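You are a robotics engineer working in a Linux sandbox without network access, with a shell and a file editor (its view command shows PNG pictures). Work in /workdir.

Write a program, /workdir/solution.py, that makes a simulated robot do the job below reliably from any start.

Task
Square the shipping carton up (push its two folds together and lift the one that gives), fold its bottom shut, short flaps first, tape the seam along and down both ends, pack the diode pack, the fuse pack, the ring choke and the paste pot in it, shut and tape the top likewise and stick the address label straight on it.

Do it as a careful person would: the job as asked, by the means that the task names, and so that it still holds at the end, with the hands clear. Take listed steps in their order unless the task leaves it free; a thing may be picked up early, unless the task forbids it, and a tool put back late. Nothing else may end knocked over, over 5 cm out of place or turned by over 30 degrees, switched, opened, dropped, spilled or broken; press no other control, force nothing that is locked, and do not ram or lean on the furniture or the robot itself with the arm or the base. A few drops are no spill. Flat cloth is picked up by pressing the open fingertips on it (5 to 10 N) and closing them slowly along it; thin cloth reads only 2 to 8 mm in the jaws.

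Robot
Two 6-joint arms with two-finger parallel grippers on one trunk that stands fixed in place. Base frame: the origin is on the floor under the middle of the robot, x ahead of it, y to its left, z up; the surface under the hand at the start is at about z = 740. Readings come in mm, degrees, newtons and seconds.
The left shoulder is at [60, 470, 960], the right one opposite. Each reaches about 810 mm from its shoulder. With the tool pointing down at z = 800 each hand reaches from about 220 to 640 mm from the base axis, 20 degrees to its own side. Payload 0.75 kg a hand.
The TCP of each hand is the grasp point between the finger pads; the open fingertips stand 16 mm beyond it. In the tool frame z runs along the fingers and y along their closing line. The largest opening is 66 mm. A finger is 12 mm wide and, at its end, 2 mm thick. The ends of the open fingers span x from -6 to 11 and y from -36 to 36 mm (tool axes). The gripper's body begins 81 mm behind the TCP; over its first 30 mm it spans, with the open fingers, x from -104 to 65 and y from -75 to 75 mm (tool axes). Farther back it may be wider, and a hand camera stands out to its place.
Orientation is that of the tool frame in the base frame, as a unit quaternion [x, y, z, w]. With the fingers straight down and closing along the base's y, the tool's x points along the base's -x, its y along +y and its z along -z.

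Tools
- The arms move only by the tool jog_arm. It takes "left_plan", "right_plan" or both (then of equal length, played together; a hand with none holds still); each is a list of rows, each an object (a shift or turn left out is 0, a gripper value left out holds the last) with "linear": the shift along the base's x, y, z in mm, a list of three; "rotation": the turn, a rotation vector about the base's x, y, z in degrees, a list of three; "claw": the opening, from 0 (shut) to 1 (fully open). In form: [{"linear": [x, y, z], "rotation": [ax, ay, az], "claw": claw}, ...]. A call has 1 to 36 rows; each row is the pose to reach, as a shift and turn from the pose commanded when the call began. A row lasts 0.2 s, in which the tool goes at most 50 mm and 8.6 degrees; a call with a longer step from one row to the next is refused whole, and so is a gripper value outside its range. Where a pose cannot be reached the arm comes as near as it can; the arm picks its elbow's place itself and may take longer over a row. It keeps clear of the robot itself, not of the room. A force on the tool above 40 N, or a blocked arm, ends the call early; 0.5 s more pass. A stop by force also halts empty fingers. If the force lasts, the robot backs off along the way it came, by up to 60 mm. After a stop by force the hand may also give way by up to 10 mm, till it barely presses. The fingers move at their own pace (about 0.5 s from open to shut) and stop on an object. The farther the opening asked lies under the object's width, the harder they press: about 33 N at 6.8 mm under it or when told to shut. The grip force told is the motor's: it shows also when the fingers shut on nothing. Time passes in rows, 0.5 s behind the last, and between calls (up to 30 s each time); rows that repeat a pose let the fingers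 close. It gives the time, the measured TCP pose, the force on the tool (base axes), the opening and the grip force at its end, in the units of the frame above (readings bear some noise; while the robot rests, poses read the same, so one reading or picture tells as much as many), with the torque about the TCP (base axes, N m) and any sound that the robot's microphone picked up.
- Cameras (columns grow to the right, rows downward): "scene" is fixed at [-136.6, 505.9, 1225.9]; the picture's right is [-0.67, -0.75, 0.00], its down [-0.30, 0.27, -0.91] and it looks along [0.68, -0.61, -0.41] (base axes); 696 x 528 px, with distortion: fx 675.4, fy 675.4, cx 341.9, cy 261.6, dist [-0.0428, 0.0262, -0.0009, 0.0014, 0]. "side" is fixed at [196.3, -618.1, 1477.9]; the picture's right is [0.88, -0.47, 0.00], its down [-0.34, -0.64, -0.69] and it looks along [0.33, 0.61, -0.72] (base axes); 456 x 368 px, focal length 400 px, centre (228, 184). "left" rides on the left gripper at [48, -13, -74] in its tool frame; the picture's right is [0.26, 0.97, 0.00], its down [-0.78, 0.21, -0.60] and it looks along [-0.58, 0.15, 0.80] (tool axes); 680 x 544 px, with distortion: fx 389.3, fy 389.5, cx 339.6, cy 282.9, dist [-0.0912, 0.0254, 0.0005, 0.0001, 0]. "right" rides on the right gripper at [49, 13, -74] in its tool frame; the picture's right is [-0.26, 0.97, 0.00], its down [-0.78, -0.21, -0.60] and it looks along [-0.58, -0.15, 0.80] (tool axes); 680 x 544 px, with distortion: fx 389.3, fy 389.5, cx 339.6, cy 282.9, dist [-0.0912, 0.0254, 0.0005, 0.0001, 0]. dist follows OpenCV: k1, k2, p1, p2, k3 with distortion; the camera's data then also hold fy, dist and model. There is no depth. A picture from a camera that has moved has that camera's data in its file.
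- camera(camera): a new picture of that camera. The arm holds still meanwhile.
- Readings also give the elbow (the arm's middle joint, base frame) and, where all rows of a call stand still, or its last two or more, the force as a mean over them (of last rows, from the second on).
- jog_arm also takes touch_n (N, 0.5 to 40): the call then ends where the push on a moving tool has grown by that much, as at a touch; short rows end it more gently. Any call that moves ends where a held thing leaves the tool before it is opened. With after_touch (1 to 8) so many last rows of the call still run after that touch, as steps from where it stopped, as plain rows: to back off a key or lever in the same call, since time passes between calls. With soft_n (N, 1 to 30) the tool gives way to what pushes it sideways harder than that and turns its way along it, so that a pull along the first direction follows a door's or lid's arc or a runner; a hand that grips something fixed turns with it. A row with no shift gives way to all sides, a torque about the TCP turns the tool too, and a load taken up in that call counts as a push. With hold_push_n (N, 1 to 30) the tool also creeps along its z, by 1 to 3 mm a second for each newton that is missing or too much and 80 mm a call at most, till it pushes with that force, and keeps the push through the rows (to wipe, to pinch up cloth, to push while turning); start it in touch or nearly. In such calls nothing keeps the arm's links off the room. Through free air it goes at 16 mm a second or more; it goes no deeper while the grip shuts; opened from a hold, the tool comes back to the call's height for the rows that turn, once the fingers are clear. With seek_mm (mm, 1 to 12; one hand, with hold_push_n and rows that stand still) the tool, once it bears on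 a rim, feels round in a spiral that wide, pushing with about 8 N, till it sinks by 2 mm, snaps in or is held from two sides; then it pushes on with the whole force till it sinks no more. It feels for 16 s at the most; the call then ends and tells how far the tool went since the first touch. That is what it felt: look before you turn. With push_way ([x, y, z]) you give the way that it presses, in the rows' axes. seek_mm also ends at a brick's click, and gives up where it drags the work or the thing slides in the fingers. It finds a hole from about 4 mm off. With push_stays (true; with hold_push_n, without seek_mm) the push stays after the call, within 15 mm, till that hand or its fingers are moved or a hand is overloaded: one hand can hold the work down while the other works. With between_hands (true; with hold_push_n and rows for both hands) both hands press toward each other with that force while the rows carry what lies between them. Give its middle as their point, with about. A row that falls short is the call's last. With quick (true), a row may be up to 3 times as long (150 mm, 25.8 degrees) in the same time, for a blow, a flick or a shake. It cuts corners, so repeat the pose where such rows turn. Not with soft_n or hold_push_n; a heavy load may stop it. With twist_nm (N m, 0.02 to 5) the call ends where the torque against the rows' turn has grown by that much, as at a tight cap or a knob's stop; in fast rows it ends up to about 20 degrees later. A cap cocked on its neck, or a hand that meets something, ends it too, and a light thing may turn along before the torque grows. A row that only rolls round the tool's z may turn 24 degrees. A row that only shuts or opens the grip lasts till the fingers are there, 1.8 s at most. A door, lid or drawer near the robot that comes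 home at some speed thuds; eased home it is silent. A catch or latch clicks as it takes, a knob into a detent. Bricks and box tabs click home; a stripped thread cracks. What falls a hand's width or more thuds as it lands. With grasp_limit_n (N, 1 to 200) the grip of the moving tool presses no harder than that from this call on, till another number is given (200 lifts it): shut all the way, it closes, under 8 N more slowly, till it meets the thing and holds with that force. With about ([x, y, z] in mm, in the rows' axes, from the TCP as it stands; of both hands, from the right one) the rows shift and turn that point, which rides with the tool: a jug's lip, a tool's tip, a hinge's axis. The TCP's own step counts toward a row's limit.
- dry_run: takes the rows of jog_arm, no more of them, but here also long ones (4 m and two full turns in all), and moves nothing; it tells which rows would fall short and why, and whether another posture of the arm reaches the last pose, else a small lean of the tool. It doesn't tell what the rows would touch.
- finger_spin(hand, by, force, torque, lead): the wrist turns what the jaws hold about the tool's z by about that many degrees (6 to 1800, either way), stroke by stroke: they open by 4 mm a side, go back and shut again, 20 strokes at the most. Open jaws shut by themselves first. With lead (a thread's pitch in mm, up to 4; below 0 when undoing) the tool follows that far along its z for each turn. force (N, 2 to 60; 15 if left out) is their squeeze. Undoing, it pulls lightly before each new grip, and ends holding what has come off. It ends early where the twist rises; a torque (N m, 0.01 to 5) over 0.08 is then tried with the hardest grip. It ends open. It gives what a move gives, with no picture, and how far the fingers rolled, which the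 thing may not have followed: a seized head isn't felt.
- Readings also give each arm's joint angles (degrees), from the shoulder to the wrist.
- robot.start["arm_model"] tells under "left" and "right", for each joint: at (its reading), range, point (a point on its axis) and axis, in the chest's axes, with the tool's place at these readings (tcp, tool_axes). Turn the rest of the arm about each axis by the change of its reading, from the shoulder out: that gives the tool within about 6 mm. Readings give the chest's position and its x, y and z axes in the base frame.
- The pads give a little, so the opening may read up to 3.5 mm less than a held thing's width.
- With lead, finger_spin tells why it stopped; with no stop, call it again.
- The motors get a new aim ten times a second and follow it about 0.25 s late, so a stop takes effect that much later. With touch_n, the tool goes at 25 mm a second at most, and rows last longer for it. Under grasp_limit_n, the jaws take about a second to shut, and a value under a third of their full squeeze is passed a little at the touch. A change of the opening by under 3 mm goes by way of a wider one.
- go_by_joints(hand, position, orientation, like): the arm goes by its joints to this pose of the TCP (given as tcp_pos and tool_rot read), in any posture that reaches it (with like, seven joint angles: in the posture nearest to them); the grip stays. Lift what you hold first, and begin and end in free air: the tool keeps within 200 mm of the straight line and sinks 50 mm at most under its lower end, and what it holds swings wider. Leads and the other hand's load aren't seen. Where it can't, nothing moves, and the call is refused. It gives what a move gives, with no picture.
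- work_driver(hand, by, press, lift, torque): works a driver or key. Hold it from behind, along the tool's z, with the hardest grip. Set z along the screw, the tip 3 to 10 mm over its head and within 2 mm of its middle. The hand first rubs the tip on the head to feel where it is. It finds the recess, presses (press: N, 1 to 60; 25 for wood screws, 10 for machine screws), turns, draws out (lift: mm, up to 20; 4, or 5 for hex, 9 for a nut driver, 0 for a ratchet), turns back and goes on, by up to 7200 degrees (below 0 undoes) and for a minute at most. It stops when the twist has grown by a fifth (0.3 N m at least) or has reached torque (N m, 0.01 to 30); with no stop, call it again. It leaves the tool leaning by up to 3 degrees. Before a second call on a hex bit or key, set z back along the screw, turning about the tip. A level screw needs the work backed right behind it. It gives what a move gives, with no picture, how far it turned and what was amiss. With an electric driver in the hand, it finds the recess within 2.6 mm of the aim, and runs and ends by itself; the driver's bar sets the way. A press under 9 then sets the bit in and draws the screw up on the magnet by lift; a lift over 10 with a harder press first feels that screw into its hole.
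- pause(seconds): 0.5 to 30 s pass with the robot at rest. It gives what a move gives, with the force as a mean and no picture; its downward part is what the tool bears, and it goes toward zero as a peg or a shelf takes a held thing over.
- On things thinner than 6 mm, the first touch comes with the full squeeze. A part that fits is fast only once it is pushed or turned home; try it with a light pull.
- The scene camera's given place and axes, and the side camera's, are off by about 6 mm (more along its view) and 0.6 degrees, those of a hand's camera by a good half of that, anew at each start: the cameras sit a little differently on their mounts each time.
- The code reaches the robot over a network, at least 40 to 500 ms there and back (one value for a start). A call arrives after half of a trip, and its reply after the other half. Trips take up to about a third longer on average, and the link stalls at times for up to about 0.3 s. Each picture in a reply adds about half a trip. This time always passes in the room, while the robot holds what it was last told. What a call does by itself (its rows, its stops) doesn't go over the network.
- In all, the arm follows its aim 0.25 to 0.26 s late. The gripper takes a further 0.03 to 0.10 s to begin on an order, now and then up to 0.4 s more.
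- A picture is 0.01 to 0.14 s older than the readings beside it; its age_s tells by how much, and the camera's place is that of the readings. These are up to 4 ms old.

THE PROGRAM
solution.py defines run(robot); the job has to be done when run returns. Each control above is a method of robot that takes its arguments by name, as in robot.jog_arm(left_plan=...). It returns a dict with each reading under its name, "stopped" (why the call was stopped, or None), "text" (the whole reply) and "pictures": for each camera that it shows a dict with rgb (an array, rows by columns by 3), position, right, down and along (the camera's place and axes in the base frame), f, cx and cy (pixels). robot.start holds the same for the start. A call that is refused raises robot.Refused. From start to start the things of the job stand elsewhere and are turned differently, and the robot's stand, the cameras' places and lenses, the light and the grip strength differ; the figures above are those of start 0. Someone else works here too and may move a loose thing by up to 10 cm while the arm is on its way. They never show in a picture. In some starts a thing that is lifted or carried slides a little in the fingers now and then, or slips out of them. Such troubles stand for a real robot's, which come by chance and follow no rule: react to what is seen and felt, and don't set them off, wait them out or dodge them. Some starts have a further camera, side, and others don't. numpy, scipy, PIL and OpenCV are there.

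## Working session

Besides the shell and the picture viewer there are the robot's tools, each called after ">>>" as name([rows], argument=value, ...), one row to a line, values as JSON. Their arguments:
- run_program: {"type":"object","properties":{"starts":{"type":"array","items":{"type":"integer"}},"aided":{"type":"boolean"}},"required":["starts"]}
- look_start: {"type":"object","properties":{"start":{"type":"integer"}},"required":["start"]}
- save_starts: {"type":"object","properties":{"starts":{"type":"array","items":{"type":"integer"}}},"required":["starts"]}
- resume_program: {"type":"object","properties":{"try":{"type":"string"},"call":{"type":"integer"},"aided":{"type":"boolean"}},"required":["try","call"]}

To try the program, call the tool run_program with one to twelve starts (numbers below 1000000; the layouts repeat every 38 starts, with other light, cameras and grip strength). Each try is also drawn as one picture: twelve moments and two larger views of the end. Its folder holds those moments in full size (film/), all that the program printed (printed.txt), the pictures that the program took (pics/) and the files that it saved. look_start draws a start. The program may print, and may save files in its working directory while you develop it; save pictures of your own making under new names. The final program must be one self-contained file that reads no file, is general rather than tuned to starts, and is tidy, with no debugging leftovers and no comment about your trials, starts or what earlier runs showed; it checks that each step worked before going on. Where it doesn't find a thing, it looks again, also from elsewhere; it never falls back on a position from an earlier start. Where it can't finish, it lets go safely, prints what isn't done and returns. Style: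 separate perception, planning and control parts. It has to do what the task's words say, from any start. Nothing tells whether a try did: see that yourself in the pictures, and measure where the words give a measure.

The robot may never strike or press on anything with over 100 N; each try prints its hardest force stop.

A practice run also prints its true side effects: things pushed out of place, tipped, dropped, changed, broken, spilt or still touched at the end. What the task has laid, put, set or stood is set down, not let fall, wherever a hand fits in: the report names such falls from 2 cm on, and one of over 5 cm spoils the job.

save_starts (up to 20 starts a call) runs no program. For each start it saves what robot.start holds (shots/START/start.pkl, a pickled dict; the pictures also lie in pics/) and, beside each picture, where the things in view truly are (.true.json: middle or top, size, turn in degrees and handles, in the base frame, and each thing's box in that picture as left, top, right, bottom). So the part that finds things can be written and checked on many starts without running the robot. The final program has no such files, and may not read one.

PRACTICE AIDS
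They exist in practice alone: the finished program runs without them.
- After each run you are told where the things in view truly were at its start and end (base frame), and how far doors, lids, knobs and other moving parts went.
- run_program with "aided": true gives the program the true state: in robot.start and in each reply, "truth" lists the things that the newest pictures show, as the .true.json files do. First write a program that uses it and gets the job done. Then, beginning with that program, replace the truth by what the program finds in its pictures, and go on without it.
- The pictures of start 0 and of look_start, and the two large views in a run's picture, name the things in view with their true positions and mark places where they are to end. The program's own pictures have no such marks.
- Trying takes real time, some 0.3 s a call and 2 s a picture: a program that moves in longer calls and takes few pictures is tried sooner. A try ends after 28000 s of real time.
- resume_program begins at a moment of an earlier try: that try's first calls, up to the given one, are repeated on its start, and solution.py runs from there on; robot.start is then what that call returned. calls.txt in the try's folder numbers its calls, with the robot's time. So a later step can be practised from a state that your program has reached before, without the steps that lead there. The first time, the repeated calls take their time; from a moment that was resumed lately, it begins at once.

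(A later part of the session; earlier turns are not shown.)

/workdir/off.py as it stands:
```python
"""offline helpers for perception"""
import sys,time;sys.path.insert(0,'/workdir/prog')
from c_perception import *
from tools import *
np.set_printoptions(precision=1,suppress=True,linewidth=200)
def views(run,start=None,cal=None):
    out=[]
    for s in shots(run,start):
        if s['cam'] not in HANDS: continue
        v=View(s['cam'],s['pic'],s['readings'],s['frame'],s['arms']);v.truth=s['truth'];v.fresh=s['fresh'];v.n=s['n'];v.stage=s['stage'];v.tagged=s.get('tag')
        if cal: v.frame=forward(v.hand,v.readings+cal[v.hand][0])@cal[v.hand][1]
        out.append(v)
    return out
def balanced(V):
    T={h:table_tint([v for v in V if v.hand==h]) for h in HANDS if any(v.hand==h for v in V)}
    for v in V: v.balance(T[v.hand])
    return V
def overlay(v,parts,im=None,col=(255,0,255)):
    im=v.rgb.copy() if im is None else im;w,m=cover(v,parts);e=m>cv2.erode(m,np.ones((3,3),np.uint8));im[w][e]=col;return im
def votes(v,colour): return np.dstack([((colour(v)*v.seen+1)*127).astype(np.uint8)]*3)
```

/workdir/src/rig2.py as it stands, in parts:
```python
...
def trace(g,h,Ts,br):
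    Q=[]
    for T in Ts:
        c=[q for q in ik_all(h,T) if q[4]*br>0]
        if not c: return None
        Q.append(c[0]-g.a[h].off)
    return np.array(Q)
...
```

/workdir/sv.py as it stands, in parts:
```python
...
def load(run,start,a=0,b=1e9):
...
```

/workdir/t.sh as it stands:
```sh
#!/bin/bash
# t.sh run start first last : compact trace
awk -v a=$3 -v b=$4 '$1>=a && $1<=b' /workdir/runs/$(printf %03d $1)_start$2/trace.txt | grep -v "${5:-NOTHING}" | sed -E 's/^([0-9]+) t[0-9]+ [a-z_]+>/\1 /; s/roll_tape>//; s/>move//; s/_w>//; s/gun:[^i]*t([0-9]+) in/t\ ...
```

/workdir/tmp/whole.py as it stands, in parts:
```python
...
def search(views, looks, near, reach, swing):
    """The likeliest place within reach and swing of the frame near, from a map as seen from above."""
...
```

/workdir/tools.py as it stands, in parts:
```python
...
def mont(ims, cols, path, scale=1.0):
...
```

```bash
cd /workdir; awk '$1==672||$1==674||$1==900' runs/072_start4/trace.txt; grep -n "tool\[" -B22 -A6 dev.py | head -90
```

```text
672 t1626 tape>roll_tape>lay>roll>move |r [533 -112 1026] e[-1 4 -6] F[ 9  1 -11] g20.9/23  c[ 403 -206  787]y177t90  gun:[ 554 -133  970]y21t92 intool[-53  20  -8] M-0.69 heard: rip
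674 t1632 tape>roll_tape>roll>move |r [510 -114 1049] e[0 1 0] F[4 1 9] g19.8/23  c[ 403 -206  787]y177t90  gun:[ 530 -135  992]y31t93 intool[-54  16  -8] M0.18 heard: snap, rip
900 t2161 tape>roll_tape>lay_near_end>press>roll>move |r [162 -93 968] e[8 1 -4] F[-4 0 -4] g21.7/23  c[ 404 -207  787]y177t90  gun:[ 214 -121  944]y-2t90 intool[-54  10 -12] M0.88
16-def callers(): return '>'.join(f.name for f in traceback.extract_stack() if f.name not in('run','attempt','<module>','callers','picture','play','call','<listcomp>') and 'solution' in f.filename)
17-_init=View.__init__
18-def init(self,hand,picture,readings,frame,arms):
19-    _init(self,hand,picture,readings,frame,arms)
20-    p=dict(picture); p['jpg']=cv2.imencode('.png',p.pop('rgb'))[1]
21-    SHOTS.append(dict(n=SPY.n,stage=STAGE[0],cam=hand,pic=p,frame=frame,arms=arms,readings=readings,truth=dict(SPY.truth),fresh=list(SPY.fresh),tag=callers(),scene=pickle.dumps(plain(JOB.scene)),tint=JOB.rig[hand].tint))
22-View.__init__=init
23-_play=Rig.play
24-def play(self,rows,gaps=None,pushes=None):
25-    try: _play(self,rows,gaps,pushes)
26-    finally:
27-        if TRACE: print(SPY.n,f"t{SPY.last.get('t',0):.0f}",callers(),state(*rows),tr(),things(),file=TRACE)
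28-        if any(k in callers() for k in SETTINGS.get('snap',())) and 'settle' not in callers(): snap()
29-def snap():
30-    for cam in SETTINGS.get('cams',('side',)):
31-        try: cv2.imwrite(f'snap_{SPY.n:03d}_{cam}.png',SPY.camera(camera=cam)['pictures'][cam]['rgb'][...,::-1])
32-        except SPY.Refused: pass
33-def things():
34-    out=''
35-    for a in JOB.rig.arms.values():
36-        name=a.held[0] if a.held else 'gun' if a.hand=='right' and 'gun' in callers() else None
37-        t=SPY.fresh.get({'gun':'red tape gun','label':'address label'}.get(name,name))
38:        if t: out+=f" {name}:{np.array(t['centre'],int)}y{t['yaw']:.0f}t{t['tilt']} intool{apply(inverse(a.tool),t['centre']).round().astype(int)}"+(f" M{(a.moment@a.tool[:3,:3])[2]:.2f}" if name=='gun' else '')
39-    return out+(''.join(' '+l for l in SPY.last['text'].splitlines() if l.startswith('heard')))
40-Rig.play=play
41-def plain(x):
42-    if isinstance(x,(Arm,Rig,Scene,Job,Carton,Eyes)): return ('@',type(x).__name__,{k:plain(v) for k,v in vars(x).items() if k!='robot' and not(k in('scene','rig') and isinstance(x,(Rig,Eyes)))})
43-    if isinstance(x,dict): return {k:plain(v) for k,v in x.items()}
44-    if isinstance(x,tuple) and x and isinstance(x[0],Carton): return [plain(v) for v in x]
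```

View /workdir/runs/072_start4/film/11_2247s.png

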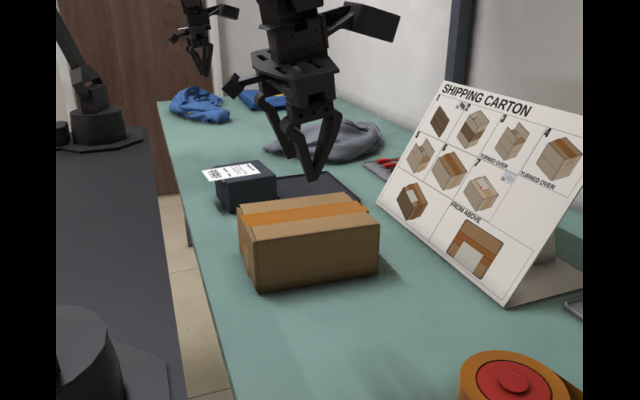

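```bash
cd /workdir; cat > tmp/v1.py <<'E'
from sv import *
V=[v for v in load(72,4) if 'fetch_gun' in v.tag or ('survey' in v.tag and v.hand=='right')]
print([(v.n,v.tag[-30:]) for v in V])
W=[v for v in V if 'fetch_gun' in v.tag][:2]
mont([v.rgb for v in W],2,'tmp/a.png',1.0)
E
./py tmp/v1.py; ls runs/072_start4/pics | head; grep -n "gun" prog/c_perception.py | cut -c1-220
```

```text
[(48, 'survey>find>look>init'), (50, 'survey>find>look>init'), (52, 'survey>find>look>init'), (224, 'tape>fetch_gun>find>look>init'), (226, 'tape>fetch_gun>confirm>init'), (302, 'tape>fetch_gun>find>look>init'), (304, 'tape>fetch_gun>confirm>init'), (652, 'tape>fetch_gun>find>look>init'), (654, 'tape>fetch_gun>confirm>init'), (701, 'tape>fetch_gun>find>look>init'), (703, 'tape>fetch_gun>confirm>init'), (760, 'tape>fetch_gun>find>look>init'), (762, 'tape>fetch_gun>confirm>init'), (809, 'tape>fetch_gun>find>look>init'), (811, 'tape>fetch_gun>confirm>init'), (863, 'tape>fetch_gun>find>look>init'), (865, 'tape>fetch_gun>confirm>init')]
000_left.json
000_left.png
000_right.json
000_right.png
000_scene.json
000_scene.png
000_side.json
000_side.png
005_left.json
005_left.png
268:         'gun': Looks(red_colour, [disc((-107, 59), 36.7, (23.5,)), brick((-296, 22, -14), (-167, 42, 13))], 15),
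```

View /workdir/tmp/a.png

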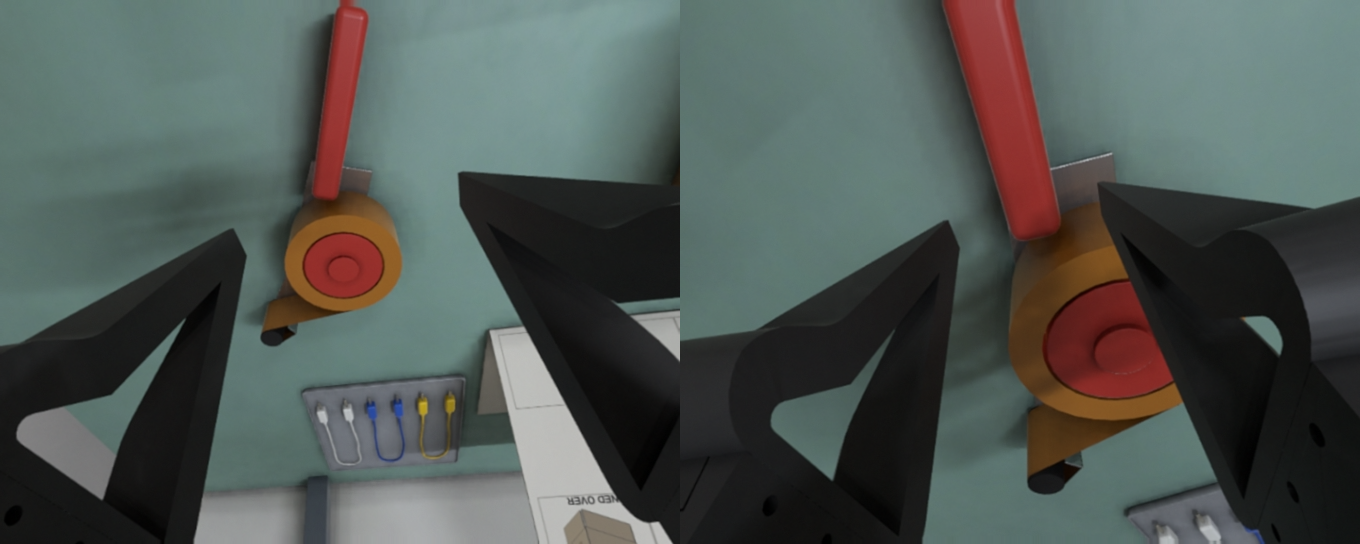

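```bash
cd /workdir; cat > tmp/tp.py <<'E'
import re,sys,glob,numpy as np
for run in sys.argv[1:]:
  for d in sorted(glob.glob(f'runs/{int(run):03d}_start*'),key=lambda s:int(s.split('start')[1])):
    L=[l for l in open(d+'/trace.txt') if 'roll_tape' in l and '|r' in l and 'lift_off' not in l and 'press_top' not in l]
    groups=[];last=-99
    for l in L:
        n=int(l.split()[0])
        if n-last>15: groups.append([])
        groups[-1].append(l);last=n
    for g in groups:
        out=[];phase=None
        for l in g:
            tag=l.split()[2]
            m=re.search(r' M(-?[\d.]+)',l);M=float(m.group(1)) if m else np.nan
            gap,grip=re.search(r'g([\d.]+)/(\d+)',l).groups()
            h=l.split('heard:')[1] if 'heard' in l else ''
            h=h.replace('rip','r').replace('snap','S').replace(',','').replace(' ','').strip()
            p=np.array(re.search(r'\|r \[([^\]]*)\]',l).group(1).split(),float)
            c=np.array(re.search(r'c\[([^\]]*)\]',l).group(1).split(),float)
            t=re.search(r'gun:.*t(\d+) intool',l);t=t.group(1) if t else '?'
            ph='NP' if 'lay_near_end>press' in tag else 'N' if 'lay_near_end' in tag else 'FP' if 'press' in tag else 'T' if 'lay_top' in tag else 'W' if 'lay>' in tag else '-'
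            if ph=='-' and not h: continue
            if ph!=phase: out.append('|'+ph+(f'(g{gap} t{t})' if ph in('FP','W') else f'(dx{c[0]-p[0]:.0f})' if ph=='NP' else ''));phase=ph
            out.append((f'{abs(M)*100:.0f}' if ph not in 'T-' else '.')+h)
        print(run,d.split('start')[1],g[0].split()[0],'top' if c[2]<820 else 'bot',grip,' '.join(out))
E
python tmp/tp.py 71 72
```

```text
71 5 286 bot 33 |FP(g21.7 t90) 56 80r |W(g21.7 t90) 76r |- .r |T .r .r .rr .rr |N 34 |NP(dx236) 69 84r 88 100 |N 90 97r 89 36S 5
71 6 244 bot 33 |FP(g19.6 t92) 62 89r |W(g19.6 t92) 74r |- .r |T .r .rr .rr .rr |N 31 |NP(dx278) 66 83r 100 |N 82r 87 82r 55S 12
71 6 641 top 33 |FP(g19.8 t91) 74r 90 |W(g19.9 t91) 75r |- .r |T .rr .rr .rr .rr |N 32 |NP(dx260) 68 101r |N 102r 98 92r 47S 14
71 13 235 bot 33 |FP(g20.1 t91) 74r 91 |W(g20.1 t91) 74rr |- .r |T .r .r .rr .rr |N 40 |NP(dx278) 57 78r 89 |N 80r 79 83r 47S 11
71 13 584 top 33 |FP(g19.7 t91) 76r 84 |W(g19.8 t91) 74r |- .r |T .rr .rr .rr .rr |N 36 |NP(dx255) 70r 94 104 |N 107r 104 106r 48S 14
71 16 255 bot 25 |FP(g19.8 t93) 56 77r 80 |W(g20.5 t93) 79r |- .r |T .r .r .rr .rr |N 31 |NP(dx244) 71 79 82 99 90 107r |N 93 94r 93
71 16 321 bot 25 |FP(g19.8 t92) 62 83r |W(g20.0 t92) 78rr |- .r |T .r .r .rr .rr |N 32 |NP(dx261) 64 77 70 95r |N 80 84 88r
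71 16 391 bot 25 |FP(g19.7 t89) 61 78r |W(g19.9 t89) 70 |FP(g20.0 t90) 56 82 85 92 |W(g20.7 t90) 86rr |- .r |T .r .r .rr .rr |- .r |N 36 |NP(dx273) 65 79 90r 98 |N 91 85r 89 31S 15
71 16 760 top 25 |FP(g20.2 t91) 60 78r |W(g20.2 t91) 71r |- .r |T .rr .rr .rr .rr |N 40 |NP(dx266) 60 80 89 94r |N 94 92r 88Sr 18 |- .S
71 22 290 bot 33 |FP(g19.9 t91) 81r |W(g20.2 t91) 67r |- .r |T .r .rr .rr .rr |N 30 |NP(dx245) 51 80 95r 99 |N 88r 95 86r 17S 9
71 22 646 top 33 |FP(g20.1 t91) 77r |W(g20.1 t91) 61 |- .S |FP(g20.1 t91) 71r 94 |W(g20.0 t92) 71r
71 22 699 top 33 |FP(g19.7 t91) 62 89r |W(g19.9 t91) 92r |- .r |T .r .rr .rr .rr |N 35 |NP(dx264) 66 95r |N 94r 91 94r 54SrS 21
71 24 271 bot 33 |FP(g20.0 t91) 67 86r |W(g20.0 t91) 77r |- .r |T .r .r .rrr .rr |N 34 |NP(dx279) 61 89r |N 83r 82 85r 50S 15
71 27 238 bot 30 |FP(g19.9 t93) 63r 89 |W(g20.2 t93) 68r |- .r |T .r .rr .rr .rr |N 34 |NP(dx280) 66 80r 92 |N 90r 84 81r 39S 10
71 27 620 top 30 |FP(g19.8 t91) 70 81r |W(g19.9 t90) 70 |- .S |FP(g19.8 t91) 72r 89 |W(g19.9 t91) 67r
71 27 670 top 30 |FP(g20.0 t91) 63 88r |W(g20.2 t91) 71r |- .r |T .r .rr .rr .rr |N 32 |NP(dx254) 67 95r 95 100 |N 97r 99 99r 35S 11
71 29 285 bot 33 |FP(g19.6 t91) 63 91r |W(g19.7 t91) 82r |- .r |T .r .r .rr .rr |N 36 |NP(dx276) 65 84r 89 |N 87r 91 78r 45S 12
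71 29 646 top 33 |FP(g20.1 t91) 71 89r |W(g20.2 t91) 81r |- .r |T .r .rr .rr .rr |N 35 |NP(dx252) 72 103r |N 101r 104 101r 51SrS 13
71 39 247 bot 33 |FP(g19.8 t91) 72r 81 |W(g20.2 t91) 77r |- .r |T .r .rr .rr .rr |N 28 |NP(dx240) 59 80r 95 107 |N 94r 94 98r 31S 9
71 39 651 top 32 |FP(g19.6 t90) 67r 89 |W(g20.2 t90) 81r |- .r |T .rr .rr .rr .rrr |N 35 |NP(dx257) 77 96r 108 |N 104r 102 100r 42SrS 14
71 41 307 bot 33 |FP(g20.0 t91) 62 90r |W(g20.0 t91) 76r |- .r |T .r .r .rr .rr |- .r |N 34 |NP(dx252) 63 96r |N 86r 84 85r 53S 11
71 41 696 top 34 |FP(g20.2 t92) 66 87r |W(g20.3 t92) 83r |- .r |T .r .rr .rr .rr |N 37 |NP(dx259) 76 99r |N 98r 95 95r 56SrS 15
71 68 233 bot 31 |FP(g19.4 t92) 62 85r |W(g19.8 t92) 76r |- .r |T .r .r .r .rr |- .r |N 34 |NP(dx277) 62 88r |N 82r 74 77 58rS 11
71 68 597 top 31 |FP(g19.7 t93) 59r 82 |W(g20.1 t93) 81r |- .r |T .r .rr .rr .rr |N 32 |NP(dx253) 71 93r 94 106 |N 100r 105 101r 29SrS 15
72 0 282 bot 33 |FP(g19.8 t91) 74 87 |W(g19.8 t91) 78rr |- .r |T .r .rr .rr .rr |N 37 |NP(dx271) 64 73r 95 |N 90r 84 84r 26S 13
72 0 637 top 32 |FP(g19.9 t91) 79r |W(g19.9 t91) 72r |- .r |T .rr .rr .rr .rr |N 32 |NP(dx250) 64 95r 101 |N 101r 99 101r 47S 14
72 2 301 bot 33 |FP(g20.0 t91) 79r |W(g20.0 t91) 66r |- .r |T .r .rr .rr .rr |N 34 |NP(dx277) 49 72r 90 |N 78r 78 76r 38S 18
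72 2 640 top 34 |FP(g19.5 t91) 71r 82 |W(g19.7 t91) 74r |- .r |T .r .rr .rr .rr |N 35 |NP(dx254) 62 95r 96 107 |N 108r 103 102r 35SrS 8
72 4 238 bot 23 |FP(g20.1 t90) 63 76 76 77 80 89 |W(g21.7 t89) 77rr |- .r |T .r .r .rrr .rr |N 35 |NP(dx275) 68 75 89r |N 83 81 86 20S 10
72 4 314 bot 23 |FP(g19.9 t92) 59 72r 83 |W(g20.8 t92) 66 |- .r |T .r .r .rr .rr |N 36 |NP(dx275) 60 72 77r 89 |N 86 84r 89 21S 8
72 4 664 top 23 |FP(g20.0 t92) 65 73r 82 |W(g20.9 t92) 69r |- .Sr |T .rr
72 4 724 top 23 |FP(g19.8 t91) 66 76 75r 77 81 |W(g21.3 t90) 74Srr
72 4 773 top 23 |FP(g20.3 t93) 70 72r 79 |W(g20.7 t93) 64 |- .Sr |T .rr
72 4 824 top 22 |FP(g20.1 t91) 67 78r |W(g20.4 t91) 68 |- .Sr |T .rr
72 4 875 top 23 |FP(g20.2 t92) 68 66 78r |W(g21.2 t92) 61r |- .r |T .rr .rr .rr .rr |N 33 |NP(dx247) 64 78 88 |N 91 93 92
72 7 224 bot 33 |FP(g18.5 t89) 51 81 97 |W(g18.7 t89) 85 |FP(g18.7 t90) 53 90 96 94 104 |W(g19.0 t89) 103
72 9 249 bot 20 |FP(g21.5 t92) 56 57 65 64 |W(g23.7 t91) 60 |FP(g21.6 t97) 57 56 61 70 |W(g24.4 t95) 66
72 9 312 bot 21 |FP(g20.1 t91) 53 68 72 77 84 83 |W(g22.5 t90) 68r |- .r |T .r .r .r .rrr |- .r |N 38 |NP(dx283) 66 78 80 85 |N 82 85 94
72 9 395 bot 21 |FP(g21.8 t92) 51 52 60 62 |W(g24.1 t91) 58 |FP(g21.7 t96) 57 61 64 67 |W(g23.8 t94) 61
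72 9 459 bot 21 |FP(g22.1 t92) 56 63 62 68 68 |W(g24.5 t91) 68 |FP(g22.1 t97) 52 65 59 66 |W(g24.6 t94) 67
72 9 512 bot 21 |FP(g20.2 t93) 61 64 74 78 85 81 |W(g21.9 t93) 77 |FP(g20.1 t96) 54 69 71 86 81 |W(g22.6 t95) 78
72 10 233 bot 33 |FP(g19.7 t90) 69 82 90 |W(g19.8 t90) 77rr |- .r |T .r .r .rr .rr |- .r |N 35 |NP(dx273) 70r 96 |N 77r 77 86r 49S 13
72 10 605 top 33 |FP(g19.7 t91) 68 89r |W(g19.8 t91) 82r |- .r |T .rr .rr .rr .rr |N 34 |NP(dx252) 61 90r 98 |N 100r 101 100r 39S 12
72 11 362 bot 33 |FP(g21.7 t90) 65 76 76 86 80 84 |W(g22.7 t89) 85rr |- .r |T .r .r .rr .rr |N 32 |NP(dx240) 64 82 91r 108 |N 103 94r 97 38S 16
72 11 689 top 33 |FP(g19.7 t91) 67r 86 |W(g19.8 t91) 78r |- .r |T .rr .rr .rr .rr |N 29 |NP(dx249) 70 92r 105 |N 104r 101 101r 42S 12
72 17 259 bot 23 |FP(g20.1 t93) 58 76r 79 |W(g20.9 t93) 77rr |- .r |T .r .rr .rrr .rr |N 32 |NP(dx265) 58 67 71 73r 94r |N 91 87r 85 29S 10
72 17 584 top 23 |FP(g19.9 t92) 57 73 76r 80 |W(g21.3 t93) 69r |- .r |T .rr .rr .rr .rr |N 34 |NP(dx245) 66 83 81 90 |N 96 101rSr 22 |- .S
72 18 268 bot 25 |FP(g20.1 t91) 59 75 76 81 84 94 |W(g21.4 t91) 82rr |- .r |T .r .r .r .rr |N 31 |NP(dx233) 71 75 85 |N 91 85 93
72 18 340 bot 25 |FP(g20.0 t92) 58 83 73 72 81 87 |W(g22.0 t91) 92rr |- .r |T .r .rr .rr .rr |- .r |N 38 |NP(dx270) 70 80 79 86r 97 |N 89 90r 100 27S 15
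72 18 734 top 25 |FP(g20.1 t91) 70 66 82r |W(g21.0 t91) 69r |- .Sr |T .rr
72 18 782 top 25 |FP(g19.9 t91) 62 74r 72 83 |W(g21.6 t91) 61r |- .r |T .r .rr .rr .rr |N 37 |NP(dx255) 57r 85 79 91 |N 91 92 92
72 18 872 top 25 |FP(g20.3 t92) 59 73r 82 |W(g20.8 t92) 70rr |- .r |T .rr .rr .rrr .rrr |N 35 |NP(dx255) 60 75 87 91 |N 94 95 91
72 18 952 top 25 |FP(g20.1 t91) 62 76 81r |W(g21.0 t91) 73Sr
72 18 1000 top 25 |FP(g19.8 t90) 62 76 79r |W(g20.8 t90) 72r |- .r |T .rr .rr .rr .rr |N 39 |NP(dx254) 64 78 84 |N 91 88 89
72 24 252 bot 33 |FP(g19.5 t91) 68 78 91r |W(g19.8 t91) 93rr |- .r |T .r .r .rr .rr |N 34 |NP(dx265) 76 95r |N 82r 80 85r 55S 11
72 24 582 top 33 |FP(g19.7 t91) 66r 88 |W(g19.8 t91) 83r |- .r |T .r .rr .rrr .rr |N 32 |NP(dx257) 71r 98 |N 98r 94 102r 45S 14
```

```bash
cd /workdir; for r in 058 059 060; do for d in runs/${r}_*; do echo "## $d"; grep -n -A26 "def regrip\|def deepen\|def seat" $d/solution.py | cut -c1-190 | head -45; done; done | head -150; ls runs | grep -E "^05[6-9]|^06[01]"
```

```text
## runs/058_start0
## runs/059_start0
## runs/060_start0
056_start0
057_start0
058_start0
059_start0
060_start0
061_start0
```

```bash
cd /workdir; for r in 058 059 060; do echo "## $r"; awk '/def fetch_gun/,/def return_gun/' runs/${r}_start0/solution.py | cut -c1-190 | tail -22; grep -n "STANDING\|TILT" runs/${r}_start0/solution.py | head -5 | cut -c1-200; cat runs/${r}_start0/out.txt | tail -5 | cut -c1-200; done; grep fetch_gun runs/060_start0/trace.txt | tail -22 | cut -c1-230
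```

```text
## 058
            self.eyes.confirm('right', 'gun', scene.gun)
        rig.move(step=15, hold=1, right=raised(0, 0, SHALLOW_GRIP))
        rig.settle('right')
        self.gun_home = scene.gun if self.gun_home is None else self.gun_home
        self.close('right', 'gun', SHALLOW_GRIP)
        for shares, force in ((np.arange(1, 7) / 16, 2), (np.arange(7, 17) / 16, 3)):
            rig.move(pushes={'right': force * Z}, right=[raised(share, 0, SHALLOW_GRIP) for share in shares])
        rig.move(hold=2, pushes={'right': Z}, right=raised(1, BALANCED[0], SHALLOW_GRIP))
        for tilts in (BALANCED, BALANCED[::-1], BALANCED):
            rig.stay(3, gaps={'right': 33}, pushes={'right': NO_PUSH})
            rig.move(step=4, hold=2, right=[raised(1, tilt, DEEP_GRIP) for tilt in tilts])
            self.close('right', 'gun', DEEP_GRIP)
            if arm.gap < 19.5:
                break
        else:
            arm.hold('gun', shifted(SHALLOW_GRIP, -8 * Z))
            raise Trouble('the handle does not go deep into the jaws')
        hanging = shifted(raised(1, 5, DEEP_GRIP), 45 * Z)
        rig.move(step=12, pushes={'right': gun_wrench(hanging, 0 * Z)}, right=hanging)
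        self.check_hold(arm)

    def return_gun(self):
== 7 taping the bottom call 213 t558 real 0
225   see mine[ 409 -232  856]y-3 sk90 up[90 90 90 90] -> mine[ 406 -232  856]y-2 sk90 up[90 90 90 90] | true  c[ 399 -241  856]y-3t90
242 !! ['stopped in row 13 (right hand): the held thing left the tool; the commanded pose is now the measured one']
242 FAILED ("Stopped('stopped in row 13 (right hand): the held thing left the tool; the commanded pose is now the measured one')", ['tape', 'fetch_gun', 'move', 'play', 'play'])
== end call 242 t622 real 117 cpu 4
## 059
            self.eyes.confirm('right', 'gun', scene.gun)
        rig.move(step=15, hold=1, right=raised(0, 0, SHALLOW_GRIP))
        rig.settle('right')
        self.gun_home = scene.gun if self.gun_home is None else self.gun_home
        self.close('right', 'gun', SHALLOW_GRIP)
        for shares, force in ((np.arange(1, 7) / 16, 2), (np.arange(7, 17) / 16, 3)):
            rig.move(pushes={'right': force * Z}, right=[raised(share, 0, SHALLOW_GRIP) for share in shares])
        rig.move(hold=2, pushes={'right': Z}, right=raised(1, BALANCED[0], SHALLOW_GRIP))
        for tilts in (BALANCED, BALANCED[::-1], BALANCED):
            rig.stay(3, gaps={'right': 33}, pushes={'right': NO_PUSH})
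            rig.move(step=4, hold=2, right=[raised(1, tilt, DEEP_GRIP) for tilt in tilts])
            self.close('right', 'gun', DEEP_GRIP)
            if arm.gap < 19.5:
                break
        else:
            arm.hold('gun', shifted(SHALLOW_GRIP, -8 * Z))
            raise Trouble('the handle does not go deep into the jaws')
        hanging = shifted(raised(1, 5, DEEP_GRIP), 45 * Z)
        rig.move(step=12, pushes={'right': gun_wrench(hanging, 0 * Z)}, right=hanging)
        self.check_hold(arm)

    def return_gun(self):
248 25 shut  gun:[ 496 -504  897]y-12t93 intool[-73  26  -5] M-0.29 |r [450 -465 953] e[4 1 4] F[-6 3 5] g24
249 25 open  gun:[ 500 -504  895]y-13t90 intool[-74  32  -4] M-0.04 |r [449 -465 952] e[4 1 3] F[-2 2 3] g28
250 25 open  gun:[ 500 -504  894]y-13t90 intool[-74  32  -4] M-0.02 |r [449 -465 951] e[4 1 2] F[-5 2 4] g31
251 FAILED ("Trouble('end')", ['tape', 'fetch_gun'])
== end call 251 t635 real 135 cpu 5
## 060
            self.eyes.confirm('right', 'gun', scene.gun)
        rig.move(step=15, hold=1, right=raised(0, 0, SHALLOW_GRIP))
        rig.settle('right')
        self.gun_home = scene.gun if self.gun_home is None else self.gun_home
        self.close('right', 'gun', SHALLOW_GRIP)
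        for shares, force in ((np.arange(1, 7) / 16, 2), (np.arange(7, 17) / 16, 3)):
            rig.move(pushes={'right': force * Z}, right=[raised(share, 0, SHALLOW_GRIP) for share in shares])
        rig.move(hold=2, pushes={'right': Z}, right=raised(1, BALANCED[0], SHALLOW_GRIP))
        for tilts in (BALANCED, BALANCED[::-1], BALANCED):
            rig.stay(3, gaps={'right': 33}, pushes={'right': NO_PUSH})
            rig.move(step=4, hold=2, right=[raised(1, tilt, DEEP_GRIP) for tilt in tilts])
            self.close('right', 'gun', DEEP_GRIP)
            if arm.gap < 19.5:
                break
        else:
            arm.hold('gun', shifted(SHALLOW_GRIP, -8 * Z))
            raise Trouble('the handle does not go deep into the jaws')
        hanging = shifted(raised(1, 5, DEEP_GRIP), 45 * Z)
        rig.move(step=12, pushes={'right': gun_wrench(hanging, 0 * Z)}, right=hanging)
        self.check_hold(arm)

    def return_gun(self):
257 27 deep  gun:[ 512 -509  884]y-28t90 intool[-90  48 -24] M0.04 |r [446 -442 945] e[-1 0 -3] F[6 -4 -8] g33
259 27 deep  gun:[ 513 -510  885]y-28t90 intool[-92  49 -26] M-0.05 |r [445 -441 947] e[-1 1 0] F[6 -2 -6] g33
260 27 shut  gun:[ 513 -510  885]y-29t87 intool[-94  47 -26] M-0.27 |r [445 -441 948] e[-2 1 0] F[5 -2 0] g28
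260 FAILED ("Trouble('end')", ['tape', 'fetch_gun'])
== end call 260 t647 real 153 cpu 3
```

```bash
cd /workdir; ./t.sh 72 7 212 246; ./t.sh 72 9 236 262
```

```text
213 fetch_gun>find>look>travel |r [470 -475 986] e[-1 0 -1] F[-10 1 -2] g66.3/0 c[413 -199 856]y-1t90 
215 fetch_gun>travel |r [531 -489 823] e[0 2 1] F[-10 0 2] g43.9/0 c[413 -199 856]y-1t90 t0 tool[-55 15 66] M0.02
217 fetch_gun |r [526 -493 755] e[0 -1 1] F[2 0 4] g43.9/0 c[413 -199 856]y-1t90 t0 tool[-55 17 -3] M-0.06
218 fetch_gun |r [524 -493 742] e[-1 -1 0] F[-1 1 4] g43.9/0 c[413 -199 856]y-1t90 t0 tool[-57 18 -16] M-0.08
219 fetch_gun>stay |r [524 -493 741] e[-1 -1 -1] F[-3 0 4] g19.5/33 c[413 -199 856]y-1t90 t1 tool[-57 18 -16] M0.02
220 fetch_gun>close>stay |r [524 -493 741] e[-1 -1 -1] F[-4 -1 4] g19.5/33 c[413 -199 856]y-1t90 t1 tool[-57 18 -16] M0.02
221 fetch_gun |r [487 -328 854] e[0 -1 -3] F[11 0 -9] g19.5/33 c[413 -199 856]y-1t90 t34 tool[-55 21 -17] M0.06
222 fetch_gun |r [429 -444 953] e[0 -1 0] F[-8 4 3] g32.3/33 c[413 -199 856]y-1t90 t91 tool[-105 -28 -25] M1.07
223 fetch_gun |r [431 -444 1000] e[2 -1 1] F[-1 0 -7] g21.2/33 c[413 -199 856]y-1t90 t90 tool[-110 6 -24] M0.35
224 move |r [565 -212 1064] e[1 2 2] F[-14 -1 -2] g18.6/33 c[413 -199 856]y-1t90 t89 tool[-111 21 -24] M0.12
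225 roll |r [561 -101 1065] e[-2 3 2] F[-14 -5 -3] g18.6/33 c[413 -199 856]y-1t90 t89 tool[-112 20 -24] M0.06
226 settle |r [565 -107 1063] e[3 -3 1] F[-8 -2 -2] g18.6/33 c[413 -199 856]y-1t90 t89 tool[-112 20 -24] M0.10
227 settle |r [563 -104 1062] e[1 0 0] F[2 2 -1] g18.6/33 c[413 -199 856]y-1t90 t89 tool[-112 21 -24] M0.17
228 press>roll |r [544 -103 1056] e[0 0 -6] F[14 2 -9] g18.5/33 c[413 -199 856]y-1t90 t89 tool[-112 22 -24] M-0.51
229 press>roll |r [543 -103 1056] e[0 0 -6] F[17 2 -7] g18.7/33 c[413 -199 856]y-1t90 t89 tool[-111 24 -23] M-0.81
230 press>roll |r [542 -102 1057] e[-1 1 -6] F[17 2 -10] g18.8/33 c[413 -199 856]y-1t90 t89 tool[-112 24 -23] M-0.97
231 lay>roll |r [543 -100 1092] e[0 3 -8] F[6 -1 -10] g18.7/33 c[413 -199 856]y-1t90 t89 tool[-112 25 -23] M-0.85
232 roll |r [563 -106 1062] e[1 -2 -1] F[-14 -4 -4] g18.7/33 c[413 -199 856]y-1t90 t89 tool[-112 23 -24] M0.11
233 settle |r [562 -102 1062] e[0 1 -1] F[2 -1 -4] g18.7/33 c[413 -199 856]y-1t90 t89 tool[-112 23 -23] M0.07
234 settle |r [562 -102 1058] e[0 1 -4] F[15 4 -8] g18.7/33 c[413 -199 856]y-1t90 t89 tool[-112 23 -23] M0.14
235 settle |r [563 -103 1059] e[1 0 -3] F[3 0 -10] g18.7/34 c[413 -199 856]y-1t90 t89 tool[-112 23 -24] M0.14
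236 press>roll |r [542 -102 1059] e[-2 1 -3] F[12 2 -8] g18.7/33 c[413 -199 856]y-1t90 t90 tool[-112 23 -23] M-0.53
237 press>roll |r [542 -102 1059] e[-2 1 -3] F[16 2 -9] g18.6/33 c[413 -199 856]y-1t90 t90 tool[-112 24 -23] M-0.90
238 press>roll |r [541 -101 1059] e[-3 2 -4] F[4 0 -9] g18.9/33 c[413 -199 856]y-1t90 t89 tool[-112 26 -23] M-0.96
239 press>roll |r [541 -101 1060] e[-3 2 -3] F[3 0 -8] g18.9/33 c[413 -199 856]y-1t90 t90 tool[-113 26 -23] M-0.94
240 press>roll |r [540 -101 1060] e[-3 2 -3] F[5 0 -10] g19.0/33 c[413 -199 856]y-1t90 t89 tool[-112 26 -23] M-1.04
241 lay>roll |r [541 -99 1096] e[-3 4 -3] F[8 1 -12] g19.0/33 c[412 -199 856]y-1t90 t89 tool[-112 26 -23] M-1.03
242 withdraw |r [541 -99 1138] e[1 0 -3] F[4 0 -11] g18.5/33 c[412 -199 856]y-1t90 t90 tool[-113 23 -22] M-0.08
243 withdraw>return_gun |r [432 -448 1012] e[2 -4 13] F[2 -2 15] g18.8/34 c[397 -206 856]y-7t90 t102 tool[-115 19 -4] M0.42
244 withdraw>return_gun |r [495 -315 883] e[0 0 0] F[12 0 -2] g0.0/25 ftf=5 c[410 -165 856]y17t90 t176 tool[-112 -31 62] M-0.04
245 withdraw>stay |r [495 -314 884] e[0 0 0] F[11 0 -1] g0.0/25 ftf=5 c[410 -165 856]y17t90 
246 withdraw>stay |l [360 -126 908] e[0 0 0] F[-1 1 2] g65.8/0 ftf=5 c[410 -165 856]y17t90 
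236 fetch_gun>stay |r [463 -490 744] e[-1 1 -1] F[3 0 3] g43.9/0 c[410 -215 856]y-1t90 t0 tool[-60 21 -13] M0.01
237 fetch_gun |r [465 -490 757] e[0 1 0] F[0 -1 -6] g43.9/0 c[410 -215 856]y-1t90 t0 tool[-59 21 0] M0.01
238 fetch_gun |r [462 -490 745] e[1 1 0] F[3 -1 4] g43.9/0 c[410 -215 856]y-1t90 t0 tool[-60 21 -12] M0.02
239 fetch_gun>stay |r [462 -490 745] e[0 1 0] F[3 0 6] g21.8/21 c[410 -215 856]y-1t90 t0 tool[-60 20 -12] M-0.05
240 fetch_gun>stay |r [461 -490 744] e[0 1 -1] F[-1 0 2] g43.9/0 c[410 -215 856]y-1t90 t0 tool[-61 21 -14] M0.04
241 fetch_gun |r [462 -489 756] e[0 1 -1] F[-1 -2 -6] g43.9/0 c[410 -215 856]y-1t90 t0 tool[-61 20 -1] M-0.03
242 fetch_gun>settle |r [463 -490 757] e[0 1 0] F[-1 0 -6] g43.9/0 c[410 -215 856]y-1t90 t0 tool[-61 20 0] M-0.03
243 fetch_gun |r [460 -490 746] e[0 1 0] F[3 0 4] g43.9/0 c[410 -215 856]y-1t90 t0 tool[-63 20 -12] M-0.04
244 fetch_gun>stay |r [459 -490 745] e[0 1 0] F[3 0 7] g21.4/21 c[410 -215 856]y-1t90 t0 tool[-63 21 -13] M0.04
245 fetch_gun>close>stay |r [459 -490 745] e[0 1 0] F[3 0 8] g21.4/21 c[410 -215 856]y-1t90 t0 tool[-63 21 -13] M0.02
246 fetch_gun |r [485 -335 860] e[1 -1 0] F[-13 0 -1] g21.4/21 c[410 -215 856]y-1t90 t34 tool[-59 26 -13] M0.07
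247 fetch_gun |r [480 -445 955] e[1 -2 -1] F[-7 4 1] g21.4/21 c[410 -215 856]y-1t90 t92 tool[-58 25 -3] M0.16
248 fetch_gun |r [481 -445 1002] e[2 -2 1] F[6 -3 -11] g21.4/22 c[410 -215 856]y-1t90 t92 tool[-58 25 -3] M0.06
249 move |r [557 -232 1067] e[-1 1 2] F[-13 -1 -3] g21.4/21 c[410 -215 856]y-1t90 t92 tool[-61 27 -6] M0.07
250 roll |r [557 -121 1069] e[0 2 3] F[-14 -4 -3] g21.4/21 c[410 -215 856]y-1t90 t92 tool[-60 26 -5] M0.05
251 settle |r [558 -124 1065] e[1 -1 0] F[2 1 0] g21.4/21 c[410 -215 856]y-1t90 t92 tool[-60 25 -5] M0.12
252 press>roll |r [539 -123 1059] e[1 -1 -6] F[19 3 -9] g21.5/21 c[410 -215 856]y-1t90 t92 tool[-61 28 -6] M-0.56
253 press>roll |r [538 -122 1059] e[0 1 -6] F[9 1 -9] g22.5/21 c[410 -215 856]y-1t90 t92 tool[-60 30 -6] M-0.57
254 press>roll |r [535 -118 1060] e[-3 4 -6] F[10 1 -8] g23.0/21 c[410 -215 856]y-1t90 t91 tool[-58 33 -6] M-0.65
255 press>roll |r [533 -116 1060] e[-5 7 -5] F[8 1 -7] g23.7/21 c[410 -215 856]y-1t90 t91 tool[-58 35 -7] M-0.64
256 lay>roll |r [533 -114 1094] e[-5 8 -8] F[6 -1 -11] g23.7/21 c[410 -215 856]y-1t90 t91 tool[-57 37 -6] M-0.60
257 roll |r [558 -124 1065] e[0 -1 -1] F[-13 -4 -3] g21.5/20 c[410 -215 856]y-1t90 t97 tool[-65 25 -2] M0.07
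258 press>roll |r [540 -123 1059] e[1 -1 -7] F[19 3 -10] g21.6/21 c[410 -215 856]y-1t90 t97 tool[-64 27 -2] M-0.57
259 press>roll |r [538 -121 1059] e[0 1 -6] F[17 4 -9] g22.5/22 c[410 -215 856]y-1t90 t97 tool[-64 30 -3] M-0.56
260 press>roll |r [535 -117 1059] e[-4 5 -6] F[8 0 -8] g23.5/22 c[410 -215 856]y-1t90 t96 tool[-62 35 -3] M-0.61
261 press>roll |r [532 -114 1060] e[-7 8 -5] F[17 3 -8] g24.0/21 c[410 -215 856]y-1t90 t95 tool[-61 37 -4] M-0.70
262 lay>roll |r [531 -112 1093] e[-7 11 -9] F[6 0 -12] g24.4/20 c[410 -215 856]y-1t90 t95 tool[-61 39 -4] M-0.66
```

```bash
cd /workdir; cat prog/e_control.py
```

```text
from c_perception import *
from d_stages import *


# ======================================================================================
# Control: soft joints, so each aim is offset by sag, friction and the push that is wanted
# ======================================================================================

SAG = np.array([0, 0.13, 0.12, 0.7, 0.3, 0])        # degrees for each N m of the arm's own weight
LAG = np.array([0.12, 0.7, 0.42, 0.15, 0.2, 0.1])   # degrees by which friction holds a joint back
GIVE = np.array([0.7, 0.13, 0.12, 0.7, 0.3, 6])     # degrees for each N m from outside
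ROWS_A_CALL, ROW_LIMIT = 36, (48, 8.3)


class Stopped(Trouble):
    """The robot ended a move early."""


def own_weight(hand, joints):
    """The torques that gravity puts on the joints."""
    points, axes, tcp = joint_axes(hand, joints)
    middles = ((points[1] + points[2]) / 2, (points[2] + points[3]) / 2, points[3] + 70 * unit(tcp - points[3]))
    torques = np.zeros(6)
    for middle, mass, carriers in zip(middles, (0.8, 0.9, 0.8), (2, 3, 6)):
        moments = np.cross(middle - points[:carriers], -9.81e-3 * mass * Z)
        torques[:carriers] += (axes[:carriers] * moments).sum(1)
    return torques


def wrench(force=(0, 0, 0), moment=(0, 0, 0)):
    return np.append(force, moment).astype(float)


class Arm:
    """One arm's calibration, readings and aim. Joint angles are true ones: readings plus offsets."""

    def __init__(self, hand, reply):
        self.hand = hand
        self.offsets, self.mount, self.tint = np.zeros(6), MOUNT[hand], None
        self.release()
        self.read(reply)
        self.opening = self.gap
        self.let_be()

    def read(self, reply):
        """Takes the readings in; the pose, which is told more finely, refines the joint angles."""
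        hand = self.hand
        joints = np.delete(np.array(reply[hand + '_joint angles'], float), 2)
        tool = forward(hand, joints)
        rotation = Rotation.from_quat(reply[hand + '_tool_rot']).as_matrix() @ tool[:3, :3].T
        error = np.append((reply[hand + '_tcp_pos'] - tool[:3, 3]) / 1000, np.radians(to_rotvec(rotation)))
        motion = jacobian(hand, joints)
        weighted = motion.T * np.repeat((5.0, 0.35), 3) ** 2
        self.readings = joints + np.degrees(np.linalg.solve(weighted @ motion + np.eye(6), weighted @ error))
        self.gap = reply[hand + '_finger_gap']
        self.force, self.moment = np.array(reply[hand + '_ft_force']), np.array(reply[hand + '_moment'])

    @property
    def joints(self):
        return self.readings + self.offsets

    @property
    def tool(self):
        return forward(self.hand, self.joints)

    @property
    def goal(self):
        return forward(self.hand, self.target)

    @property
    def camera(self):
        return self.tool @ self.mount

    def tool_balls(self, gap=None):
        return np.vstack([finger_balls(round(self.opening if gap is None else gap)), self.load, body_balls(self.hand)])

    def balls(self, berth=0):
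        centres, radii = arm_balls(self.hand, self.target, self.tool_balls())
        return centres, radii + berth

    def aim(self, joints, slack, push):
        """The pose to command so that the arm rests in this posture and pushes as wanted."""
        joints = joints - self.offsets
        return forward(self.hand, joints - SAG * own_weight(self.hand, joints) + LAG * slack
                       + GIVE * (jacobian(self.hand, joints).T @ push))

    def let_be(self):
        """Takes the place where the arm is as its aim, as the robot does after a stop."""
        self.target, self.slack, self.push = self.joints, np.zeros(6), wrench()
        self.command = self.aim(self.joints, self.slack, self.push)

    def ease(self):
        """Makes the place where the arm is its goal, so that with the next move it pushes no more."""
        with_gun = self.held and self.held[0] == 'gun'
        self.target, self.push = self.joints, gun_wrench(self.tool, 0 * Z) if with_gun else wrench()

    def observe(self, gain):
        """Corrects the idea of the commanded pose by where the free arm has come to rest."""
        self.command = blend(self.command, self.aim(self.joints, self.slack, self.push), gain)

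    def hold(self, name, grip):
        self.held, self.load = (name, grip), load_balls(name, grip)

    def release(self):
        self.held, self.load = None, NO_BALLS

    def recalibrate(self, offsets, mount, tint):
        self.target = self.target + offsets - self.offsets
        self.offsets, self.mount, self.tint = offsets, mount, tint


def holds(arm):
    """Whether the jaws stand as far apart as the held thing is thick; a label is too thin to tell."""
    name = arm.held[0]
    return name == 'label' or arm.gap > (GOODS[name][2] - 8 if name in GOODS else 9)


def playable(steps, commands):
    """The hands' steps, each ending in its aim, with more put in where an aim lies too far from the last."""
    finer, last = {hand: [] for hand in steps}, commands
    for row in zip(*steps.values()):
        aims = {hand: step[-1] for hand, step in zip(steps, row)}
        parts = int(max((np.array(apart(last[hand], aims[hand])) / ROW_LIMIT).max() for hand in steps)) + 1
        for hand, step in zip(steps, row):
            finer[hand] += [(*step[:-1], blend(last[hand], aims[hand], (k + 1) / parts)) for k in range(parts)]
        last = aims
    return finer


class Rig:
    """Both arms and the cameras."""

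    def __init__(self, robot, scene):
        self.robot, self.scene = robot, scene
        self.arms = {hand: Arm(hand, robot.start) for hand in HANDS}
        self.heard = ''
        self.rng = np.random.default_rng(0)

    def __getitem__(self, hand):
        return self.arms[hand]

    def take(self, reply):
        if 'left_tcp_pos' in reply:
            for arm in self.arms.values():
                arm.read(reply)
        self.heard += ''.join(line for line in reply['text'].splitlines() if line.startswith('heard'))
        return reply

    def play(self, rows, gaps=None, pushes=None):
        """Plays postures for one or both hands, while the pushes go over to the new ones."""
        gaps, pushes = gaps or {}, pushes or {}
        count = max(map(len, rows.values()))
        steps = {}
        for hand, way in rows.items():
            arm = self[hand]
            arm.opening = gaps.get(hand, arm.opening)
            last, slack, steps[hand] = arm.target, arm.slack, []
            wanted = np.append(pushes.get(hand, arm.push), np.zeros(3))[:6]
            for joints, push in zip(list(way) + [way[-1]] * (count - len(way)), np.linspace(arm.push, wanted, count + 1)[1:]):
                slack, last = np.clip(slack + (joints - last) / 0.12, -1, 1), joints
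                steps[hand].append((joints, slack, push, arm.aim(joints, slack, push)))
        steps = playable(steps, {hand: self[hand].command for hand in rows})
        for first in range(0, max(map(len, steps.values())), ROWS_A_CALL):
            plans = {}
            for hand in rows:
                arm, part = self[hand], steps[hand][first:first + ROWS_A_CALL]
                claw = {'claw': min(gaps[hand] / FULL_GAP, 1.0)} if hand in gaps else {}
                plans[hand + '_plan'] = [dict(linear=(aim[:3, 3] - arm.command[:3, 3]).tolist(), **claw,
                                              rotation=to_rotvec(aim[:3, :3] @ arm.command[:3, :3].T).tolist())
                                         for *_, aim in part]
            reply = self.take(self.robot.jog_arm(**plans))
            for hand in rows:
                arm = self[hand]
                arm.target, arm.slack, arm.push, arm.command = steps[hand][first:first + ROWS_A_CALL][-1]
            if reply['stopped'] or 'out of reach' in reply['text']:
                for hand in HANDS if reply['stopped'] else rows:
                    self[hand].let_be()
                raise Stopped(reply['stopped'] or 'out of reach')

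    def move(self, step=20, turning=6, hold=0, gaps=None, pushes=None, **goals):
        """Straight moves through a pose or a list of poses for each hand, in step with each other."""
        goals = {hand: way if isinstance(way, list) else [way] for hand, way in goals.items()}
        legs = max(map(len, goals.values()))
        goals = {hand: [self[hand].goal] + way + way[-1:] * (legs - len(way)) for hand, way in goals.items()}
        tools = {hand: [] for hand in goals}
        for leg in range(legs):
            spans = np.array([apart(way[leg], way[leg + 1]) for way in goals.values()]) / (step, turning)
            count = max(int(np.ceil(spans.max() - 0.01)), 1)
            for hand, way in goals.items():
                tools[hand] += [blend(way[leg], way[leg + 1], k / count) for k in range(1, count + 1)]
        rows = {hand: postures(hand, way + way[-1:] * hold) for hand, way in tools.items()}
        for hand, way in rows.items():
            if not np.abs(np.diff(np.vstack([self[hand].target, way]), axis=0)).max() < 90:
                raise Trouble(f'the {hand} arm cannot follow a straight way')
        self.play(rows, gaps, pushes)

    def stay(self, rows, gaps=None, pushes=None):
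        """Changes openings or pushes on the spot."""
        self.play({hand: [self[hand].target] * rows for hand in {*(gaps or ()), *(pushes or ())}}, gaps, pushes)

    def travel(self, hand, goal, gap=None, spared=(), hold=0):
        """Goes through free air to a pose or a posture."""
        arm = self[hand]
        goal = np.asarray(goal, float) if np.ndim(goal) == 1 else postures(hand, goal)
        if not np.isfinite(goal).all():
            raise Trouble(f'a pose is out of the {hand} arm\'s reach')
        balls = arm.tool_balls(None if gap is None else max(gap, arm.opening))
        way = free_way(hand, arm.target, goal, balls, self.scene.blocks(*spared), self[OTHER[hand]].balls(12), self.rng)
        self.play({hand: joint_rows(hand, way) + [goal] * hold}, None if gap is None else {hand: gap})
        arm.observe(0.4)

    def settle(self, *hands, within=1.5, tries=3):
        """Brings free hands closer to their goals."""
        for again in range(tries):
            rows = {}
            for hand in hands:
                arm = self[hand]
                distance, angle = apart(arm.tool, arm.goal)
                if distance > within or angle > 0.8:
                    lack = (arm.target - arm.joints) / LAG
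                    overshot = (lack * arm.slack < 0) & (again > 0)     # such a joint has less friction than was allowed for
                    arm.slack = arm.slack + overshot * np.clip(lack, -1, 1)
                    arm.observe(1)
                    rows[hand], arm.target = [arm.target] * 2, arm.joints
            if not rows:
                return
            self.play(rows)

    def feel_down(self, *hands):
        """Lowers the hands until something holds each of them back."""
        for _ in range(7):
            sinking = [hand for hand in hands if (self[hand].tool - self[hand].goal)[2, 3] < 3.5]
            if not sinking:
                return
            self.move(step=3, hold=2, **{hand: shifted(self[hand].goal, -4 * Z) for hand in sinking})
        raise Trouble('the fingertips do not meet the bench')

    def wait(self, seconds):
        self.take(self.robot.pause(seconds=seconds))

    def picture(self, hand):
        picture = self.take(self.robot.camera(camera=hand))['pictures'][hand]
        balls = [np.column_stack(arm_balls(arm.hand, arm.joints, arm.tool_balls(arm.gap))) for arm in self.arms.values()]
        view = View(hand, picture, self[hand].readings, self[hand].camera, np.vstack(balls))
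        view.seen &= view.covered(np.vstack([moved_balls(arm.tool, arm.load) for arm in self.arms.values()])) == 0
        return view if self[hand].tint is None else view.balance(self[hand].tint)
```

```bash
cd /workdir; cat > tmp/v1.py <<'E'
from sv import *
V=[v for v in load(72,7) if 'fetch_gun' in v.tag or ('survey' in v.tag and v.hand=='right')]
print([(v.n,v.tag[-30:]) for v in V][:8])
W=V[1:3]+[v for v in V if 'fetch_gun' in v.tag][:1]
print(W[-1].scene.gun, W[-1].scene.card)
mont([v.rgb for v in W]+[cv2.imread('runs/072_start7/film/11_878s.png')[:,:,::-1]],2,'tmp/a.png',.8)
E
ls runs/072_start7/film; ./py tmp/v1.py; python - <<'E'
import json,glob
for s in range(38):
    t=json.load(open(glob.glob(f'/workdir/shots/{s}/pics/*scene.true.json')[0]))
    T={}
    for f in glob.glob(f'/workdir/shots/{s}/pics/*.true.json'):
        t=json.load(open(f))
        for x in (t if isinstance(t,list) else t.get('things',t.get('truth',[]))): T[x['name']]=x
    g=T.get('red tape gun')
    print(s,g and ([round(v) for v in g['centre']],round(g['yaw'])),end='; ')
print(T.keys())
E
```

```text
00_0s.png
01_33s.png
02_70s.png
03_101s.png
04_142s.png
05_204s.png
06_274s.png
07_350s.png
08_442s.png
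09_555s.png
10_723s.png
11_878s.png
[(52, 'survey>find>look>init'), (54, 'survey>find>look>init'), (56, 'survey>find>look>init'), (214, 'tape>fetch_gun>find>look>init'), (216, 'tape>fetch_gun>confirm>init'), (284, 'tape>fetch_gun>find>look>init'), (286, 'tape>fetch_gun>find>look>init'), (288, 'tape>fetch_gun>find>look>init')]
[[   1.    -0.1    0.   729.3]
 [   0.1    1.     0.  -495. ]
 [   0.     0.     1.   767.4]
 [   0.     0.     0.     1. ]] [(array([[  0.5,   0. ,  -0.9, 741. ],
       [ -0. ,   1. ,   0. , -97.8],
       [  0.9,  -0. ,   0.5, 854.4],
       [  0. ,   0. ,   0. ,   1. ]]), array([162.5, 225. ,  20. ]))]
0 None; 1 None; 2 None; 3 None; 4 None; 5 None; 6 None; 7 None; 8 None; 9 None; 10 None; 11 None; 12 None; 13 None; 14 None; 15 None; 16 None; 17 None; 18 None; 19 None; 20 None; 21 None; 22 None; 23 None; 24 None; 25 None; 26 None; 27 None; 28 None; 29 None; 30 None; 31 None; 32 None; 33 None; 34 None; 35 None; 36 None; 37 None; dict_keys(['shipping carton', 'diode pack', 'shipping carton inside', 'fuse pack', 'ring choke', 'paste pot', 'address label', 'label feeder', 'goods tray', 'shipping carton left bottom flap', 'shipping carton front bottom flap', 'shipping carton left wall', 'shipping carton back bottom flap', 'shipping carton left top flap', 'shipping carton back wall', 'shipping carton right bottom flap'])
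```

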